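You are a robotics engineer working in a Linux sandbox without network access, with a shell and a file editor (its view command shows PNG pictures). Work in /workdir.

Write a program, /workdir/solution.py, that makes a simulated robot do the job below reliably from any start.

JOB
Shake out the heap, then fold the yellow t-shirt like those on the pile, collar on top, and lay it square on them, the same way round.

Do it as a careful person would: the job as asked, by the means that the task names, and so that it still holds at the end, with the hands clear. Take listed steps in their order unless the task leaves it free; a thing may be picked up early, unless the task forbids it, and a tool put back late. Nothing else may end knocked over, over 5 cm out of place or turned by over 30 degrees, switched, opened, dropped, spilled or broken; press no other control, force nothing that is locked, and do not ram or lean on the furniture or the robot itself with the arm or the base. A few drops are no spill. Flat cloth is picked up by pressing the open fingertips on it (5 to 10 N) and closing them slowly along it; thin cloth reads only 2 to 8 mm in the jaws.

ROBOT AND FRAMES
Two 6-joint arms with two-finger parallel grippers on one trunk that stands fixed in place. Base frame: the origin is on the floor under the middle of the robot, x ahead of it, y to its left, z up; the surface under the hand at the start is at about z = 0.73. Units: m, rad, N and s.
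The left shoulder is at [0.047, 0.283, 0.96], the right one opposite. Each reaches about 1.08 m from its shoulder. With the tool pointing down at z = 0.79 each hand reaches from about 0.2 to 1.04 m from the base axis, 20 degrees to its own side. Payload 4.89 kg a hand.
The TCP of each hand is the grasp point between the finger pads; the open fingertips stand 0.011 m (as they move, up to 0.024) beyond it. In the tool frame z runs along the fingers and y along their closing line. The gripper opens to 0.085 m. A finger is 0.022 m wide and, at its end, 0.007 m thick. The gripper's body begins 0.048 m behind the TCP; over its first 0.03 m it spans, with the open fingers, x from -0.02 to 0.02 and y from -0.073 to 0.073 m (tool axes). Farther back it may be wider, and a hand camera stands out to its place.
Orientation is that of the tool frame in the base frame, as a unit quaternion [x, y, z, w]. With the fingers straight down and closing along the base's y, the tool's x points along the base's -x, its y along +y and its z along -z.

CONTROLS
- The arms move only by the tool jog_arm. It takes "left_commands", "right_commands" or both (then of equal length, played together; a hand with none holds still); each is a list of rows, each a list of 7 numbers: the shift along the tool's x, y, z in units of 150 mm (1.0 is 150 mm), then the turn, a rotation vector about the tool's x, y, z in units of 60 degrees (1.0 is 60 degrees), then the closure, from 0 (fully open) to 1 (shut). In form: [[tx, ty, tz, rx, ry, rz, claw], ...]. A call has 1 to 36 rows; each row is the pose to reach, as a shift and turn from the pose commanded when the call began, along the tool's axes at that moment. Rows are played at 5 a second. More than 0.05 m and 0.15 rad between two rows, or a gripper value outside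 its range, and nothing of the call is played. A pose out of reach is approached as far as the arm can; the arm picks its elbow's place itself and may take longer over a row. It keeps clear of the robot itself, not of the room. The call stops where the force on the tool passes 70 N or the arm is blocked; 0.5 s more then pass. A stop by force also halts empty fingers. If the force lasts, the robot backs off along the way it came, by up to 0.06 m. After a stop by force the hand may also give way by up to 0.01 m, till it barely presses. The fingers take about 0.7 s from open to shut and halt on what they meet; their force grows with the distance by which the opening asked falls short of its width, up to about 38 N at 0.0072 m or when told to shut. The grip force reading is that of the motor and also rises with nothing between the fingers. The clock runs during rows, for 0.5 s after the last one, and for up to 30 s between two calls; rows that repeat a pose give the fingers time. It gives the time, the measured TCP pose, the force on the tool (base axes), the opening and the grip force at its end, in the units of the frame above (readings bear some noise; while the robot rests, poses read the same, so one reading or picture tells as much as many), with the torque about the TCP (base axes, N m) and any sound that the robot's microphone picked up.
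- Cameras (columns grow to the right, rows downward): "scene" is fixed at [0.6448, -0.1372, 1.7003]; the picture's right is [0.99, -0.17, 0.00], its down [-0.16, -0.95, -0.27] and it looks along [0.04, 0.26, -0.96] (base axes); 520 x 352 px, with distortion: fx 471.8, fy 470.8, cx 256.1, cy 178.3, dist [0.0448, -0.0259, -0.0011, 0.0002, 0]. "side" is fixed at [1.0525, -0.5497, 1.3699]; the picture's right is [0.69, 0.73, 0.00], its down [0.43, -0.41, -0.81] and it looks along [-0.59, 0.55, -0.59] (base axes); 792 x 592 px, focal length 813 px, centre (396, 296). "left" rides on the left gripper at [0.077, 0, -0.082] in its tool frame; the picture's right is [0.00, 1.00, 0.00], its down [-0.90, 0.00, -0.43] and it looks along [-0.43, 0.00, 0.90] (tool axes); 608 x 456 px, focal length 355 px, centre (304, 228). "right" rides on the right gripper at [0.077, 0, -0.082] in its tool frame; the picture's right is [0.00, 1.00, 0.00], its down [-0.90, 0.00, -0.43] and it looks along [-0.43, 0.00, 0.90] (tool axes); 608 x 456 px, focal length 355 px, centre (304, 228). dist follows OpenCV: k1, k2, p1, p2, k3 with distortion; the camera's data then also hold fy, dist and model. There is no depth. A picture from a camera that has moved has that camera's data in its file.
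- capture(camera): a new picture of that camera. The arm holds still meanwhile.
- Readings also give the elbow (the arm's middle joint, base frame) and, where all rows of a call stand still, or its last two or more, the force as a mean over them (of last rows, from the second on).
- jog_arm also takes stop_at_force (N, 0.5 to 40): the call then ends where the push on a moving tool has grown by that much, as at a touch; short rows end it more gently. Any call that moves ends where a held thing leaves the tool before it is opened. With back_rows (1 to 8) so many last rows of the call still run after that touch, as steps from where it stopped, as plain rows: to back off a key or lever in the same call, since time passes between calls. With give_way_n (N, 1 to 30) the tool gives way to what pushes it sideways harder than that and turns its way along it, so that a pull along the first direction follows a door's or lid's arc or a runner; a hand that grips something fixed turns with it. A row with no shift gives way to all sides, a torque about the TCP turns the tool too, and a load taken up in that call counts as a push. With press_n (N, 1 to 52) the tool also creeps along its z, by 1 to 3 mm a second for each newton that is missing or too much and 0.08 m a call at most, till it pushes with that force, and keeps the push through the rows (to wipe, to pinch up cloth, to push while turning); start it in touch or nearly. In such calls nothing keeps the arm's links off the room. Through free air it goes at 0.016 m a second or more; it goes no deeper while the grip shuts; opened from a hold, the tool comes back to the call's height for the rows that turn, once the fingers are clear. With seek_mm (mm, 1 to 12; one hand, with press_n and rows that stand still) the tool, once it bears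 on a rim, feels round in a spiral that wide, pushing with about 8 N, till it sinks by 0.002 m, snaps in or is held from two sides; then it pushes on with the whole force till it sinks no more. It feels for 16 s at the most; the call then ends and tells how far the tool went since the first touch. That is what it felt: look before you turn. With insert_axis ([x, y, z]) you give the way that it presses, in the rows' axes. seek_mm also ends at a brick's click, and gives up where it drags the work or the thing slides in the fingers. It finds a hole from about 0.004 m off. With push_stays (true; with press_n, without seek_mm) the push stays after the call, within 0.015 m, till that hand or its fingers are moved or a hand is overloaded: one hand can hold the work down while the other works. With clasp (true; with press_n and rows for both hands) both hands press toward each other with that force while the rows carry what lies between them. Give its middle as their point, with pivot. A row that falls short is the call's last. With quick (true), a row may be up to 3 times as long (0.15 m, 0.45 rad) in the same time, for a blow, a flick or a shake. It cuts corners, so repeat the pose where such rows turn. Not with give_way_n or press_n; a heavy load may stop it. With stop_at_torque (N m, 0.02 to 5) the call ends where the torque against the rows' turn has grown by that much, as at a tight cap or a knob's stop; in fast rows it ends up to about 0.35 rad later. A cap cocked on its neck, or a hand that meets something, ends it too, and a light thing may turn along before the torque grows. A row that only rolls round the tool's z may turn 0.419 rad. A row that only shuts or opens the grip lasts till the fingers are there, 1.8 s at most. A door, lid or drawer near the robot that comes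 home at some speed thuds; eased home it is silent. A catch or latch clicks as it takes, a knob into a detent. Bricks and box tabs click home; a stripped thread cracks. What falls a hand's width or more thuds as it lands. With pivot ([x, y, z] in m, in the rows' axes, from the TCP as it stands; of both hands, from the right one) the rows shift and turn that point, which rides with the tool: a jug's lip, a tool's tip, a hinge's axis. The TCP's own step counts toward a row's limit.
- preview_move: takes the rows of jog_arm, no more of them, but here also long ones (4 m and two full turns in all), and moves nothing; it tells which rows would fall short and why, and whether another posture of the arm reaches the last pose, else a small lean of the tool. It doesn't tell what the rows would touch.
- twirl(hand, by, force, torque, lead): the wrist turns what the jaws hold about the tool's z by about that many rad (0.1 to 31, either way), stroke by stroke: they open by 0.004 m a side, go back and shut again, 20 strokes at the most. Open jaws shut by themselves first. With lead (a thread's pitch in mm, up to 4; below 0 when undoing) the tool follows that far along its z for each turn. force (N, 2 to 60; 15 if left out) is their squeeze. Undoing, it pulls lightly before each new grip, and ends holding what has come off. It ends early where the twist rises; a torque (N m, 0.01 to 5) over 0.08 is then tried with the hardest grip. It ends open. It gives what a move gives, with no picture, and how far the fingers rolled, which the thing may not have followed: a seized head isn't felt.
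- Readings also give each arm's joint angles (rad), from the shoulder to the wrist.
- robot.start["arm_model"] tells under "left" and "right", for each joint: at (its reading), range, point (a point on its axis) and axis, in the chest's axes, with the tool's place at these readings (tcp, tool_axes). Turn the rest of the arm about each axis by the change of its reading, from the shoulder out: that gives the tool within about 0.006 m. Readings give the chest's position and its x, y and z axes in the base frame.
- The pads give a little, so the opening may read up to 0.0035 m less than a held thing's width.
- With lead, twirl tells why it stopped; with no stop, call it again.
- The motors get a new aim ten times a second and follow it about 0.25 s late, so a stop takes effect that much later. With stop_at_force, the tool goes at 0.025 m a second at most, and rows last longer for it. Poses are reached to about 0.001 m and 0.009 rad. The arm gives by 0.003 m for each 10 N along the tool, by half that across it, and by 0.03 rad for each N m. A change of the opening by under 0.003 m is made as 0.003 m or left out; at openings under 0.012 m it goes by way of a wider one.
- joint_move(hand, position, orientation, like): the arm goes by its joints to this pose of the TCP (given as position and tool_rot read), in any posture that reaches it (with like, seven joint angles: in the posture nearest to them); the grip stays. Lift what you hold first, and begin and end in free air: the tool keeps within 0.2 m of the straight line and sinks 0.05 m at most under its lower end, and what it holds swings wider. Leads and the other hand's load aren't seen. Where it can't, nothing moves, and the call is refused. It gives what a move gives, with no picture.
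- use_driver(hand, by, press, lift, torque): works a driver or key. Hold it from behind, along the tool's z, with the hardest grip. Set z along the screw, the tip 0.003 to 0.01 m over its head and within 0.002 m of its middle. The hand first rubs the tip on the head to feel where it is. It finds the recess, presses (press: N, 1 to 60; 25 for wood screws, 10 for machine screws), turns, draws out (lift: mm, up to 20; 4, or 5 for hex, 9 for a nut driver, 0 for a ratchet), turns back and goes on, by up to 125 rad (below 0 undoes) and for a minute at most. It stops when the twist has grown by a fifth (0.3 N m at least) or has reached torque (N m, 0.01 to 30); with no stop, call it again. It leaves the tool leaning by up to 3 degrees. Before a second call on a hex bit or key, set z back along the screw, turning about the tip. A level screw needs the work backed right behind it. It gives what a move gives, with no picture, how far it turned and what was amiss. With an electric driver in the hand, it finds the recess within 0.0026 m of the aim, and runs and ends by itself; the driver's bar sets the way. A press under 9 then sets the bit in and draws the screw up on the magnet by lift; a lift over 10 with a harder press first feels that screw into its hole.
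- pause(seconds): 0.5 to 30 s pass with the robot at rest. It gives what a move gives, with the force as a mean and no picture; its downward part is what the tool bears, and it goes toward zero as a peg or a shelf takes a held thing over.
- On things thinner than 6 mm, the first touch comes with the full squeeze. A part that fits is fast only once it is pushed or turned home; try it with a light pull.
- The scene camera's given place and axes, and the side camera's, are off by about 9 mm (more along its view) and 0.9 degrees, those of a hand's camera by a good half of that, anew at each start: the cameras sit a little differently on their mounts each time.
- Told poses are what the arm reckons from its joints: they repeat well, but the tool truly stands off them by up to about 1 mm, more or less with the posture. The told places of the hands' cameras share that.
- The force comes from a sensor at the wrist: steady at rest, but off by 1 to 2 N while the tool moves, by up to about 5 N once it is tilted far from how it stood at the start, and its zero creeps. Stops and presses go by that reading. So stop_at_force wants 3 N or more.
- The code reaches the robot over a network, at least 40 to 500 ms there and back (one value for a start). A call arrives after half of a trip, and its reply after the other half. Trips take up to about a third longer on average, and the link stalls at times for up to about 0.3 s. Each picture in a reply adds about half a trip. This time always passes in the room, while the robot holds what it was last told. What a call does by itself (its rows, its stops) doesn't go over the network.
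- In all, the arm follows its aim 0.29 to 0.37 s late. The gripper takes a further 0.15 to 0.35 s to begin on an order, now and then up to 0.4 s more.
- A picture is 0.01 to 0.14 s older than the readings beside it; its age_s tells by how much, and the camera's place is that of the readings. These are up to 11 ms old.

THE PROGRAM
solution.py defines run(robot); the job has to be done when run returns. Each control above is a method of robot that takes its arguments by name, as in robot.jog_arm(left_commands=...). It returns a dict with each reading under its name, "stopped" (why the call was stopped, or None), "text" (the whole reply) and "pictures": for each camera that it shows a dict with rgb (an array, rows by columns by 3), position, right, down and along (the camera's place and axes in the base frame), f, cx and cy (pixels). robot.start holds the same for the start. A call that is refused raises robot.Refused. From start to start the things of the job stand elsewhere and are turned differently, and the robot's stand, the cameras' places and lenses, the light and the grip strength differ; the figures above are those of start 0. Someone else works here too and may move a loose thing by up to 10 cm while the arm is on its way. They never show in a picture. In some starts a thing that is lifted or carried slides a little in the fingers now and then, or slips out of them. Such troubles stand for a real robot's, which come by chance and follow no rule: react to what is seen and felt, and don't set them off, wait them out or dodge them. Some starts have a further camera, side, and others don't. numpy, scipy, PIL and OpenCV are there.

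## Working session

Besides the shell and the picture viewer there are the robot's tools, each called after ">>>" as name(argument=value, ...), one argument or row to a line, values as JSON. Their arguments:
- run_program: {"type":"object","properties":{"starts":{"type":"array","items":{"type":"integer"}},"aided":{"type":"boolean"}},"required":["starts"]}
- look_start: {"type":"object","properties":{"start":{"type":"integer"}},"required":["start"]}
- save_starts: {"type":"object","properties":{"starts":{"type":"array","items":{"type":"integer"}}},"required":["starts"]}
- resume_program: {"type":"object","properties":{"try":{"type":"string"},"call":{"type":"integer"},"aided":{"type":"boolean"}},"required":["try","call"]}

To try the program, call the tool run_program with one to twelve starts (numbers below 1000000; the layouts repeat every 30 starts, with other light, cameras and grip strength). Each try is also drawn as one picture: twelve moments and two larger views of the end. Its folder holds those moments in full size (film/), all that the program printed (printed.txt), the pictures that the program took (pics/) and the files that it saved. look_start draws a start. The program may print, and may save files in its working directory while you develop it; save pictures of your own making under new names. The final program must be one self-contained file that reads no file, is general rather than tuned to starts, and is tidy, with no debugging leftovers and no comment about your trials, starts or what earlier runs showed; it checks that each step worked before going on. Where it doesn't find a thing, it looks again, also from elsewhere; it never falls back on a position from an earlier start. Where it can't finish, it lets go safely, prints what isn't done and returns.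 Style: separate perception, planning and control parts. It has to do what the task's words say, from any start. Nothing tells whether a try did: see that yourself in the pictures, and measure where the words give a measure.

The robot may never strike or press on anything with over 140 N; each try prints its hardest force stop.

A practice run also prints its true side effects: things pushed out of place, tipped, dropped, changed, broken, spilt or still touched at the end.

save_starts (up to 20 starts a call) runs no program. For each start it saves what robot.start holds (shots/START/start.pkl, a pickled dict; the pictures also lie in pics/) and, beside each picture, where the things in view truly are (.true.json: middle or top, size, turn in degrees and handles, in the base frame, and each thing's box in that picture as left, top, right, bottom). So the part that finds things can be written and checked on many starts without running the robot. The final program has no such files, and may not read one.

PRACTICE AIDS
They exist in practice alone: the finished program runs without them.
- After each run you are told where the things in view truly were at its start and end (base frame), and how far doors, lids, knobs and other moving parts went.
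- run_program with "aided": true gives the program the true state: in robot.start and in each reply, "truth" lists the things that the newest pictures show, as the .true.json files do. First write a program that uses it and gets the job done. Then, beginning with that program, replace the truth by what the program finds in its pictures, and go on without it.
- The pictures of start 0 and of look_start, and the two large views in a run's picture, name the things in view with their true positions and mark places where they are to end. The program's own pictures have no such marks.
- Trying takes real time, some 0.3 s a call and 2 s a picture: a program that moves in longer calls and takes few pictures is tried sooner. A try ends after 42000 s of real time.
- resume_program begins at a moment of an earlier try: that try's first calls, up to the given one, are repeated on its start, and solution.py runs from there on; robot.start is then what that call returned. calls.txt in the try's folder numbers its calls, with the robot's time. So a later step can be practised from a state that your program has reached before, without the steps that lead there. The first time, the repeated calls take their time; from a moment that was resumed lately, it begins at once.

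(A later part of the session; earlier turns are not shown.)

View /workdir/tmp/a.png

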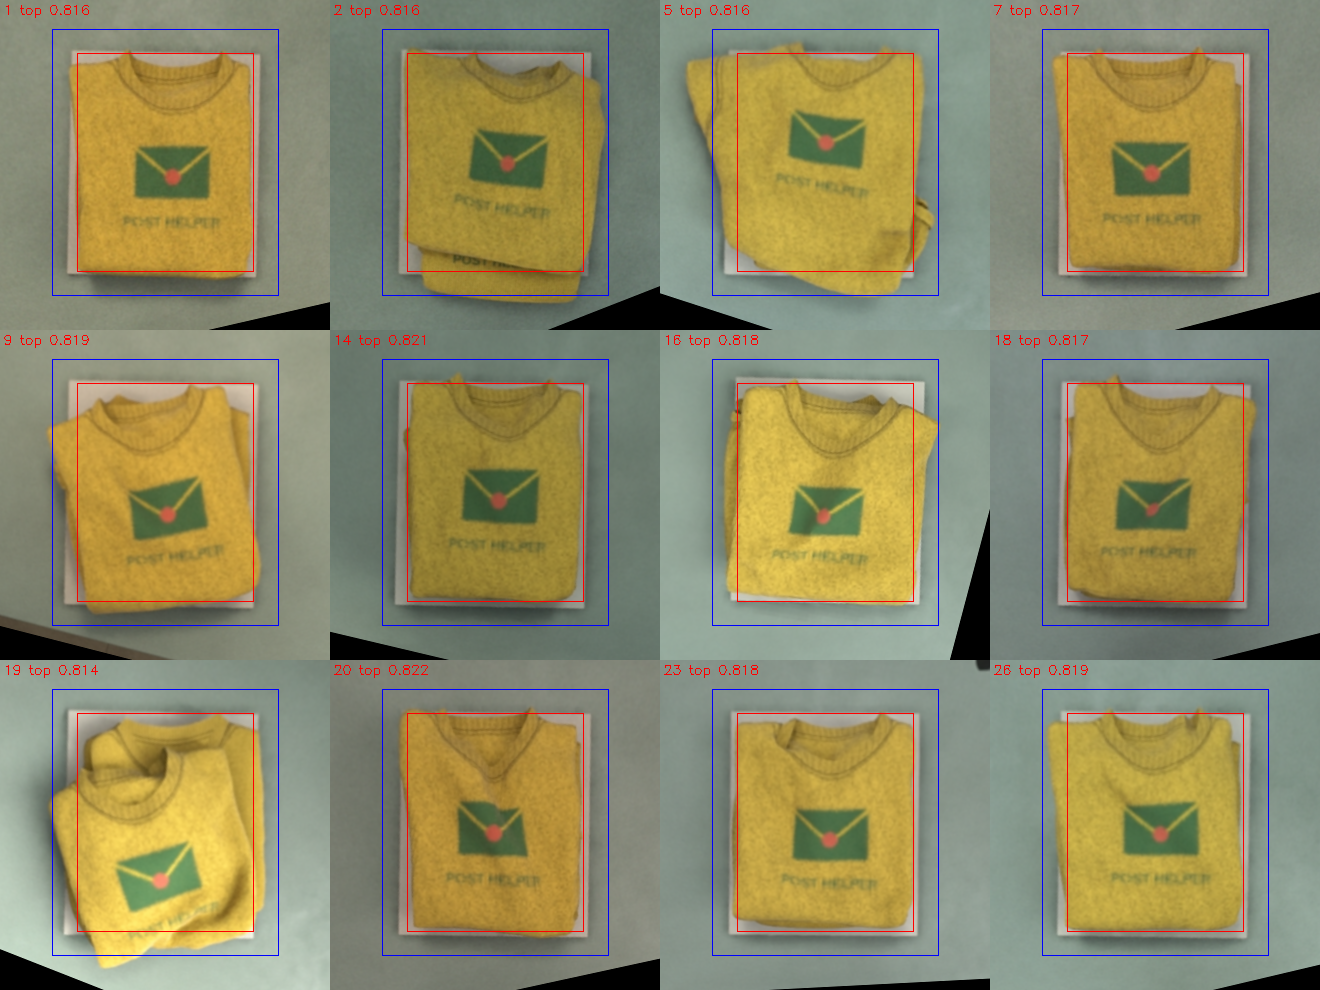

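View /workdir/tmp/c.png

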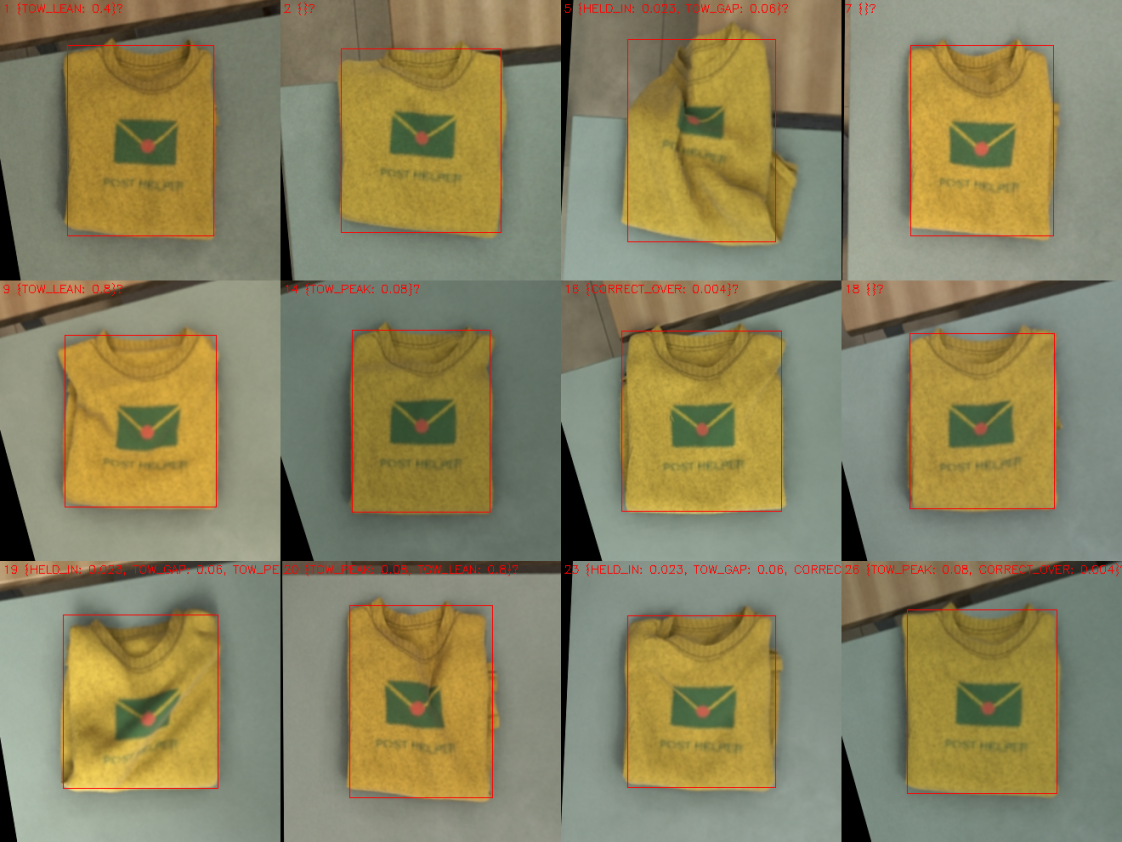

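```bash
cd /workdir && ls && ls src tools tmp | head -120 && wc -l src/*.py solution.py
```

```text
dev
old
pics
runs
shots
solution.py
src
src013
src014
src015
start0
tmp
tools
src:
a_geom.py
b_see.py
b_see2.py
c_arm.py
d_plan.py
e_control.py
f_job.py
z_dev.py
z_vars.py

tmp:
a.png
b.png
c.png
f.py
f2.py
feas.py
feas2.py
fit.py
g.py
g2.py
g3.py
k.py
left.png
log.txt
p.py
pics.jsonl
q.py
right.png
scene.png
side.png
sol010.py
t.py
t_0.png
t_14.png
t_16.png
t_18.png
t_2.png
t_20.png
t_23.png
t_26.png
t_5.png
t_6.png
t_7.png
t_8.png
v.py
v0.py
v1.py
v2.py
v3.py
v4.py
v5.py
vars_keep.py
z.py

tools:
build.sh
cases.py
dl.py
ed.py
fake.py
fin.py
lib.py
mont.py
sheet.py
synth.py
towfit.py
   105 src/a_geom.py
   138 src/b_see.py
   235 src/b_see2.py
   189 src/c_arm.py
   227 src/d_plan.py
   134 src/e_control.py
   201 src/f_job.py
    74 src/z_dev.py
     6 src/z_vars.py
  1309 solution.py
  2618 total
```

```bash
cd /workdir && cat src/a_geom.py src/b_see.py
```

```text
"""Shakes out a heaped T-shirt, folds it and lays it on the pile of folded ones."""
import contextlib
import itertools
import math

import cv2
import numpy as np
from scipy import ndimage
from scipy.optimize import least_squares
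from scipy.spatial.transform import Rotation

SIDES = ("left", "right")
OUTWARD = {"left": 1.0, "right": -1.0}
TABLE = 0.73
WIDE_OPEN = 0.085


class Trouble(Exception):
    """A step cannot be done."""


class Mishap(Trouble):
    """A move went wrong, and a new look and another try may mend it."""


# ---------------------------------------------------------------- geometry
#
# A hand's pose is a row of eight numbers: the place of the fingertips (x, y, height of their
# lowest point over the table), yaw, pitch about the closing line, roll, the gap between the
# open fingers, and whether they are shut.

X, Y, H, YAW, PITCH, ROLL, GAP, SHUT = range(8)
FINGERS_DOWN = np.diag([-1.0, 1.0, -1.0])


def vec(*values):
    return np.array(values, float)


def length(v):
    return np.linalg.norm(v, axis=-1)


def unit(v):
    return v / np.maximum(length(v), 1e-9)[..., None]


def heading(v):
    return math.atan2(v[1], v[0])


def direction(angle):
    return vec(math.cos(angle), math.sin(angle))


def left_of(v):
    return vec(-v[1], v[0])


def wrap(angle):
    return (angle + math.pi) % (2 * math.pi) - math.pi


def pose(xy, height, yaw=0.0, pitch=0.0, roll=0.0, gap=WIDE_OPEN, shut=False):
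    return vec(xy[0], xy[1], height, yaw, pitch, roll, gap, shut)


def tip_offset(rot, gap):
    """From the TCP to the place that a pose names."""
    ahead = 0.024 - 0.057 * (1 - np.sqrt(1 - ((gap / 2 - 0.006) / 0.057) ** 2))
    offset = rot[..., 2] * np.asarray(ahead)[..., None]
    offset[..., 2] -= TABLE + 0.011 * abs(rot[..., 2, 0]) + (gap / 2 + 0.007) * abs(rot[..., 2, 1])
    return offset


def frames(poses):
    """TCP positions and tool rotations of poses."""
    angles = poses[..., [YAW, ROLL, PITCH]] * vec(1, 1, -1)
    rot = Rotation.from_euler("ZXY", angles.reshape(-1, 3)).as_matrix() @ FINGERS_DOWN
    rot = rot.reshape(poses.shape[:-1] + (3, 3))
    return poses[..., :3] - tip_offset(rot, poses[..., GAP]), rot


def pose_of(tcp, rot, like):
    """The pose of a measured tool frame, with the grip and the full turns of `like`."""
    yaw, roll, pitch = Rotation.from_matrix(rot @ FINGERS_DOWN).as_euler("ZXY")
    place = tcp + tip_offset(rot, like[GAP])
    return vec(*place, like[YAW] + wrap(yaw - like[YAW]), -pitch, roll, like[GAP], like[SHUT])


def subdivide(ways, step, turn):
    """Fills in poses so that no hand shifts or turns by more than this between two of them."""
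    out = {side: [way[0]] for side, way in ways.items()}
    for i in range(1, len(next(iter(ways.values())))):
        legs = {side: way[i] - way[i - 1] for side, way in ways.items()}
        turns = [length(leg[YAW:GAP]) for leg in legs.values()]
        shifts = [length(leg[:YAW]) for leg in legs.values()]
        count = max(1, math.ceil(max(max(shifts) / step, max(turns) / turn) - 1e-6))
        for side, leg in legs.items():
            for k in range(1, count + 1):
                between = ways[side][i - 1] + leg * k / count
                between[SHUT] = ways[side][i][SHUT]
                out[side].append(between)
    return {side: np.array(way) for side, way in out.items()}


# ---------------------------------------------------------------- perception: pictures

class Chart:
    """A square raster on a level plane; rows run along `axis`, columns to the left of it."""

    def __init__(self, centre, half, cell=0.002, axis=(1.0, 0.0)):
        self.centre, self.cell = np.asarray(centre[:2], float), cell
        self.axes = np.array([axis, left_of(axis)], float)
        self.middle = round(half / cell)
        self.points = self.place(np.moveaxis(np.indices((2 * self.middle + 1,) * 2), 0, -1))

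    def place(self, cells):
        return self.centre + (cells - self.middle) * self.cell @ self.axes

    def cell_of(self, xy):
        return (xy - self.centre) @ self.axes.T / self.cell + self.middle


class View:
    """A picture of a hand's camera, with the camera's place corrected by `mount`."""

    def __init__(self, picture, mount=np.zeros(6)):
        self.picture = picture
        self.rgb = cv2.GaussianBlur(picture["rgb"].astype(np.float32), (0, 0), 0.7)
        self.focal, self.middle = picture["f"], vec(picture["cx"], picture["cy"])
        self.remount(mount)
        red, green, blue = np.moveaxis(self.rgb, -1, 0)
        yellowness = (np.minimum(red, green) - blue) / (red + green + blue + 12)
        self.yellow = (yellowness > 0.16) & (green > 0.66 * red)
        paleness = (np.maximum(green, blue) + 4) / (red + 1)
        self.red = paleness < 0.85 * np.median(np.append(paleness[self.yellow], 0.85))

    def remount(self, mount):
        told = np.array([self.picture[name] for name in ("right", "down", "along")], float)
        self.position = self.picture["position"] + mount[:3] @ told
        self.axes = Rotation.from_rotvec(mount[3:]).as_matrix().T @ told

    def project(self, points):
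        seen = (points - self.position) @ self.axes.T
        return self.middle + self.focal * seen[..., :2] / np.maximum(seen[..., 2:], 1e-3)

    def pixels(self, xy, height):
        return self.project(np.concatenate([xy, np.full(xy.shape[:-1] + (1,), TABLE + height)], -1))

    def fingers(self):
        """Where the hand's own fingers may hide the table."""
        (tcp, rot), half = self.picture["tool"], self.picture["opening"] / 2
        further = (WIDE_OPEN / 2 - half) * 0.4
        mask = np.zeros(self.yellow.shape, np.uint8)
        for side in (-1, 1):
            for box in (((-0.011, 0.011), (half, half + 0.008), (-0.03, 0.011 + further)),
                        ((-0.02, 0.02), (half - 0.007, half + 0.033), (-0.07, further - 0.022))):
                corners = tcp + (np.array(list(itertools.product(*box))) * vec(1, side, 1)) @ rot.T
                cv2.fillConvexPoly(mask, cv2.convexHull(self.project(corners).astype(np.int32)), 1)
        return grow(mask, 10) & ~self.yellow

    def ray(self, pixel):
        return unit((pixel - self.middle) / self.focal @ self.axes[:2] + self.axes[2])

    def flat(self, image, chart, height):
        """The image as it would lie on the chart, at this height over the table."""
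        where = np.clip(self.pixels(chart.points, height), -9, 9999).astype(np.float32)
        laid = cv2.remap(image.astype(np.float32), where, None, cv2.INTER_LINEAR)
        return laid > 0.5 if image.dtype == bool else laid


def disc(radius):
    return cv2.getStructuringElement(cv2.MORPH_ELLIPSE, (2 * radius + 1,) * 2)


def grow(mask, radius):
    return cv2.dilate(mask.astype(np.uint8), disc(radius)) > 0


def shrink(mask, radius):
    return cv2.erode(mask.astype(np.uint8), disc(radius)) > 0


def parts(mask, least=1):
    """The connected parts of a mask, the largest first."""
    labels, _ = ndimage.label(mask)
    sizes = np.bincount(labels.ravel())[1:]
    return (labels == i + 1 for i in np.argsort(-sizes) if sizes[i] >= least)


def largest_parts(mask, count=1):
    return sum(itertools.islice(parts(mask), count), np.zeros(mask.shape, int)) > 0


def outline(mask, chart):
    contours, _ = cv2.findContours(mask.astype(np.uint8), cv2.RETR_EXTERNAL, cv2.CHAIN_APPROX_NONE)
    return chart.place(max(contours, key=len)[:, 0, ::-1].astype(float))


class Blob:
    """A patch of yellow cloth, laid out on a chart."""

    def __init__(self, mask, chart, whole=True):
        self.mask, self.chart, self.whole = mask, chart, whole
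        self.points = chart.points[mask]
        self.centre = self.points.mean(0)
        self.area = len(self.points) * chart.cell ** 2
        self.rim = outline(mask, chart)
        _, (first, second), angle = cv2.minAreaRect((self.rim * 1000).astype(np.float32))
        self.axis = direction(math.radians(angle + (90 if second > first else 0)))
        self.length, self.width = max(first, second) / 1000, min(first, second) / 1000
        self.fill = self.area / max(self.length * self.width, 1e-6)


def yellow_blobs(views, chart, height):
    """The patches of cloth on which all views agree, the largest first."""
    cloth, unseen = np.ones((2,) + chart.points.shape[:2], bool)
    for view in views:
        seen = view.flat(~view.fingers(), chart, height)
        cloth &= view.flat(view.yellow, chart, height) | ~seen
        unseen &= ~seen
    cloth = ndimage.binary_fill_holes(grow(shrink(cloth & ~unseen, 1), 1))
    return [Blob(part, chart, not (grow(part, 2) & unseen).any()) for part in parts(cloth, 0.004 / chart.cell ** 2)]


def blob_near(views, xy, height, half=0.4, cell=0.002):
    """The patch of cloth nearest to xy, or None."""
    blobs = yellow_blobs(views, Chart(xy, half, cell), height)
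    return min(blobs, key=lambda blob: length(blob.centre - xy), default=None)


def outline_shift(view, blob, xy):
    """How far the outline round xy now lies from where the blob has it."""
    chart = Chart(xy, 0.09)
    seen = shrink(view.flat(~view.fingers(), chart, 0.005), 3)
    cloth = view.flat(view.yellow, chart, 0.005)
    if not cloth.any():
        return math.inf
    from_edge = ndimage.distance_transform_edt(cloth) + ndimage.distance_transform_edt(~cloth)
    cells = tuple(chart.cell_of(blob.rim[length(blob.rim - xy) < 0.06]).round().astype(int).T)
    shifts = from_edge[cells][seen[cells]] * chart.cell
    return float(np.percentile(shifts, 70)) if len(shifts) > 10 else 0.0
```

```bash
cd /workdir && cat src/b_see2.py
```

```text
# ---------------------------------------------------------------- perception: the pile and the table

class Box:
    """A rectangle on the table: middle, direction of its length, length, width and height."""

    def __init__(self, centre, axis, size, height=0.0):
        self.centre, self.axis, self.height = centre, axis, height
        self.length, self.width = size
        self.across = left_of(axis)

    def at(self, along, across=0.0):
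        return self.centre + along * self.axis + across * self.across

    def local(self, points):
        return (points - self.centre) @ np.array([self.axis, self.across]).T

    def corners(self, margin=0.0):
        return np.array([self.at(a * (self.length / 2 + margin), b * (self.width / 2 + margin))
                         for a, b in ((1, 1), (1, -1), (-1, -1), (-1, 1))])

    def distance(self, points):
        """How far the points lie outside; below zero inside."""
        return (abs(self.local(points)) - vec(self.length, self.width) / 2).max(-1)

    def placed(self, spot, xy, angle):
        """The box turned to this heading, with its own point `spot` at xy."""
        axis = direction(angle)
        return Box(xy - spot[0] * axis - spot[1] * left_of(axis), axis, (self.length, self.width), self.height)


def tint(rgb):
    """Red against green and blue, whatever the light's strength."""
    return np.ascontiguousarray(rgb[..., 0] / (rgb.sum(-1) + 10), np.float32)


def track_pattern(views, xy, height):
    """Finds the pattern that the first view shows round xy in each view; gives pixels and scores."""
    small, large = Chart(xy, 0.05, 0.001), Chart(xy, 0.085, 0.001)
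    pattern = tint(views[0].flat(views[0].rgb, small, height))
    pixels, scores = [], []
    for view in views:
        match = cv2.matchTemplate(tint(view.flat(view.rgb, large, height)), pattern, cv2.TM_CCOEFF_NORMED)
        peak = match > match.max() - 0.03
        cell = vec(*ndimage.center_of_mass((match - match.max() + 0.03) * peak))
        pixels.append(view.pixels(large.place(cell + small.middle), height))
        scores.append(match.max())
    return np.array(pixels), np.array(scores)


def calibrate(views, xy, height):
    """From views of the pile's top: the camera's error on its mount, the top's height, the misfit."""
    mount, spread = np.zeros(6), vec(0.005, 0.005, 0.005, 0.008, 0.008, 0.008)

    def misfit(guess):
        for view in views:
            view.remount(guess[:6])
        seen = np.array([view.project(guess[6:]) for view in views])
        return np.concatenate([(seen - pixels)[scores > 0.6].ravel() / 0.4, guess[:6] / spread])

    for _ in range(3):
        pixels, scores = track_pattern(views, xy, height)
        fit = least_squares(misfit, vec(*mount, *xy, TABLE + height), x_scale=0.01)
        worst = 0.4 * abs(misfit(fit.x)[:-6]).max() if (scores > 0.6).sum() >= 4 else math.inf
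        mount, xy, height = fit.x[:6], fit.x[6:8], float(np.clip(fit.x[8] - TABLE, 0, 0.2))
    return mount, height, worst


def straight_sides(rim, axis):
    """The rectangle through the middle stretches of an outline's sides, its length along about `axis`."""
    turn = math.radians(cv2.minAreaRect((rim * 1000).astype(np.float32))[2]) - heading(axis)
    box = Box(rim.mean(0), direction(heading(axis) + wrap(4 * turn) / 4), (0, 0))
    for _ in range(3):
        local = box.local(rim)
        low, high = local.min(0), local.max(0)
        local -= (low + high) / 2
        tilts, edges = [], np.zeros((2, 2))
        for normal, (end, sign) in itertools.product((0, 1), enumerate((-1, 1))):
            middle = abs(local[:, 1 - normal]) < 0.36 * (high - low)[1 - normal]
            side = local[middle & (sign * local[:, normal] > 0)]
            side = side[abs(side[:, normal] - np.median(side[:, normal])) < 0.15 * (high - low).min()]
            edges[normal, end] = sign * np.percentile(sign * side[:, normal], 60 if normal else 80)
            tilts.append(np.polyfit(side[:, 1 - normal], side[:, normal], 1)[0] * (1 if normal else -1))
        turn = math.atan(np.dot(tilts, (0.15, 0.15, 0.35, 0.35)))
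        centre = box.at(*((low + high) / 2 + edges.mean(1)))
        box = Box(centre, direction(heading(box.axis) + turn), edges[:, 1] - edges[:, 0])
    return box


def seam_strength(view, centre, axis, height):
    """How much stitching shows on the yellow cloth in a collar-sized field."""
    chart = Chart(centre, 0.05, 0.001, axis)
    shade = np.log(view.flat(view.rgb, chart, height)[..., 1] + 5)
    cloth = shrink(view.flat(view.yellow, chart, height), 6) & (abs(np.arange(101) - 50) < 18)[:, None]
    grooves = cv2.GaussianBlur(shade, (0, 0), 5) - cv2.GaussianBlur(shade, (0, 0), 1.2)
    return float(np.percentile(grooves[cloth], 95)) if cloth.sum() > 300 else 0.0


def collar_first(box, view):
    """The box turned so that its axis points to the end where the collar shows."""
    ends = [seam_strength(view, box.at(sign * (box.length / 2 - 0.02)), box.axis, box.height) for sign in (1, -1)]
    return Box(box.centre, box.axis * (1 if ends[0] >= ends[1] else -1), (box.length, box.width), box.height)


def pile_top(views, xy, height):
    """The top of the pile, with its axis toward the collar; None if it is not in full view."""
    blob = blob_near(views, xy, height - 0.008, 0.25, 0.001)
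    if blob is None or not blob.whole or blob.fill < 0.84:
        return None
    box = straight_sides(blob.rim, blob.axis)
    box.height = height
    return collar_first(box, views[0])


def table_top(views, beside):
    """The outline of the surface that has the colour found round the box `beside`."""
    chart = Chart((0.7, -0.3), 0.9, 0.005)
    gap = beside.distance(chart.points)
    top = np.zeros(gap.shape, bool)
    for view in views:
        rgb, seen = view.flat(view.rgb, chart, 0), view.flat(~view.fingers(), chart, 0)
        hue = rgb / (rgb.sum(-1, keepdims=True) + 1)
        known = seen & (shrink(top, 4) | ((gap > 0.06) & (gap < 0.1))) & ~view.flat(view.yellow, chart, 0)
        if known.sum() > 50:
            top |= seen & (length(hue - np.median(hue[known], 0)) < 0.017)
    top = grow(largest_parts(shrink(top, 3)), 3)
    return cv2.convexHull(outline(top, chart).astype(np.float32))[:, 0]


# ---------------------------------------------------------------- perception: the shirt

def farthest_ends(blob):
    """The two corners of a heap that lie farthest apart, each with the way into the cloth from it."""
    hull = cv2.convexHull(blob.rim.astype(np.float32))[:, 0].astype(float)
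    apart = length(hull[:, None] - hull)
    tips = hull[list(np.unravel_index(apart.argmax(), apart.shape))]
    return [(tip, unit(blob.points[length(blob.points - tip) < 0.04].mean(0) - tip)) for tip in tips]


def find_hem(blob, outward):
    """The ends of the straight edge that faces about this way, its left one first; or None."""
    best = None
    for angle in np.radians(np.arange(-40, 41, 1.0)):
        normal = direction(heading(outward) + angle)
        depth = blob.rim @ normal
        edge = blob.rim[depth > depth.max() - 0.012]
        if best is None or len(edge) > len(best[0]):
            best = (edge, normal)
    edge, normal = best
    slope = np.polyfit(edge @ left_of(normal), edge @ normal, 1)[0]
    hem = Box(edge.mean(0), direction(heading(normal) - math.atan(slope)), (0, 0))
    rim = hem.local(blob.rim)
    near = rim[rim[:, 0] > -0.035]
    ends = []
    for sign in (1, -1):
        across = np.percentile(sign * near[:, 1], 97) * sign
        ends.append(hem.at(np.percentile(near[abs(near[:, 1] - across) < 0.035, 0], 90), across))
    return np.array(ends) if 0.26 < length(ends[0] - ends[1]) < 0.38 else None


def extent(box, blob, along, sign, band=0.012):
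    """How far the cloth reaches to one side of the box's axis, at this place along it."""
    points = box.local(blob.rim)
    across = sign * points[abs(points[:, 0] - along) < band, 1]
    return float(np.median(across[across > across.max() - 0.03])) if len(across) else 0.0


def spread_shirt(blob, hem):
    """The body of a shirt that lies open, as a box whose axis runs from the hem to the collar."""
    foot, width = hem.mean(0), length(hem[0] - hem[1])
    box = Box(foot, left_of(unit(hem[0] - hem[1])), (0, 0))
    top = np.percentile(box.local(blob.rim)[:, 0], 96)
    stations = np.array([0.04, 0.1, 0.16, top - 0.04, top - 0.025])
    middles = [(extent(box, blob, u, 1, 0.004) - extent(box, blob, u, -1, 0.004)) / 2 for u in stations]
    slope, offset = np.polyfit(stations, middles, 1)
    return Box(box.at(top / 2, offset + slope * top / 2), direction(heading(box.axis) + math.atan(slope)), (top, width))


def lies_open(shirt, blob):
    """Whether the shirt shows its full length and both sleeves."""
    across = shirt.local(blob.rim)[:, 1]
    sleeves = min(across.max(), -across.min()) - shirt.width / 2
    return shirt.length > 1.17 * shirt.width and sleeves > 0.015 and blob.area > 0.96 * shirt.length * shirt.width


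def follow(box, before, after, sign):
    """The box moved as that side of the outline, which is to have kept its shape, has moved."""
    old, new = box.local(before.rim), box.local(after.rim)
    local = old[sign * old[:, 1] > 0.03][::4]
    ends = [(rim[:, 0].min() + rim[:, 0].max()) / 2 for rim in (old, new)]
    sides = [sign * (sign * rim[abs(rim[:, 0] - end + 0.1) < 0.02, 1]).max(initial=-1) for rim, end in zip((old, new), ends)]
    box = box.placed((0, 0), box.at(ends[1] - ends[0], sides[1] - sides[0]), heading(box.axis))
    for _ in range(20):
        gaps = length((box.centre + local @ np.array([box.axis, box.across]))[:, None] - after.rim)
        good = gaps.min(1) <= np.percentile(gaps.min(1), 85)
        a, b = local[good], after.rim[gaps.argmin(1)[good]]
        (c, s), (t, d) = (a - a.mean(0)).T @ (b - b.mean(0))
        box = box.placed(a.mean(0), b.mean(0), math.atan2(s - t, c + d))
    return box


def shoulder(strip, blob, sign, inset):
    """The point of the strip's end, in its frame, that lies this far in from the shoulder's corner."""
    rim = strip.local(blob.rim) * vec(1, sign)
    corner = rim[(rim @ direction(1.0)).argmax()]
    across = rim[abs(rim[:, 0] - corner[0] + 0.022) < 0.004, 1].max() - inset
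    return vec(rim[abs(rim[:, 1] - across) < 0.004, 0].max(), sign * across)


def chest_print(view, xy, axis, height):
    """The print nearest to xy as a box with about this axis, and the place of its red dot; or None."""
    chart = Chart(xy, 0.24, 0.001)
    cloth, red = (view.flat(mask, chart, height) for mask in (view.yellow, view.red))
    ink = shrink(grow(ndimage.binary_fill_holes(cloth) & ~cloth, 4), 4)
    prints = [(straight_sides(outline(part, chart), axis), chart.points[part & red].mean(0))
              for part in parts(ink, 1500) if (part & red).sum() > 15]
    return min(prints, key=lambda found: length(found[1] - xy), default=None)


def dot_bearing(view, grip, distance, expected):
    """The heading from a held point to the print's red dot, this far from it on the cloth; or None."""
    bearings = []
    for dot in parts(view.red, 40):
        ray, offset = view.ray(vec(*ndimage.center_of_mass(dot))[::-1]), grip - view.position
        depth = ray @ offset + math.sqrt(max(0.0, (ray @ offset) ** 2 - offset @ offset + distance ** 2))
        if 0.007 < max(dot.any(0).sum(), dot.any(1).sum()) * depth / view.focal < 0.024:
            bearings.append(wrap(heading(depth * ray - offset) - expected))
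    nearest = min(bearings, key=abs, default=math.pi)
    return expected + nearest if abs(nearest) < 0.55 else None


def off_square(packet, pile):
    """How far the packet's worst corner lies from where it would be if it lay square on the pile."""
    square = packet.placed((0, 0), pile.centre, heading(pile.axis))
    return abs(pile.local(packet.corners()) - pile.local(square.corners())).max()
```

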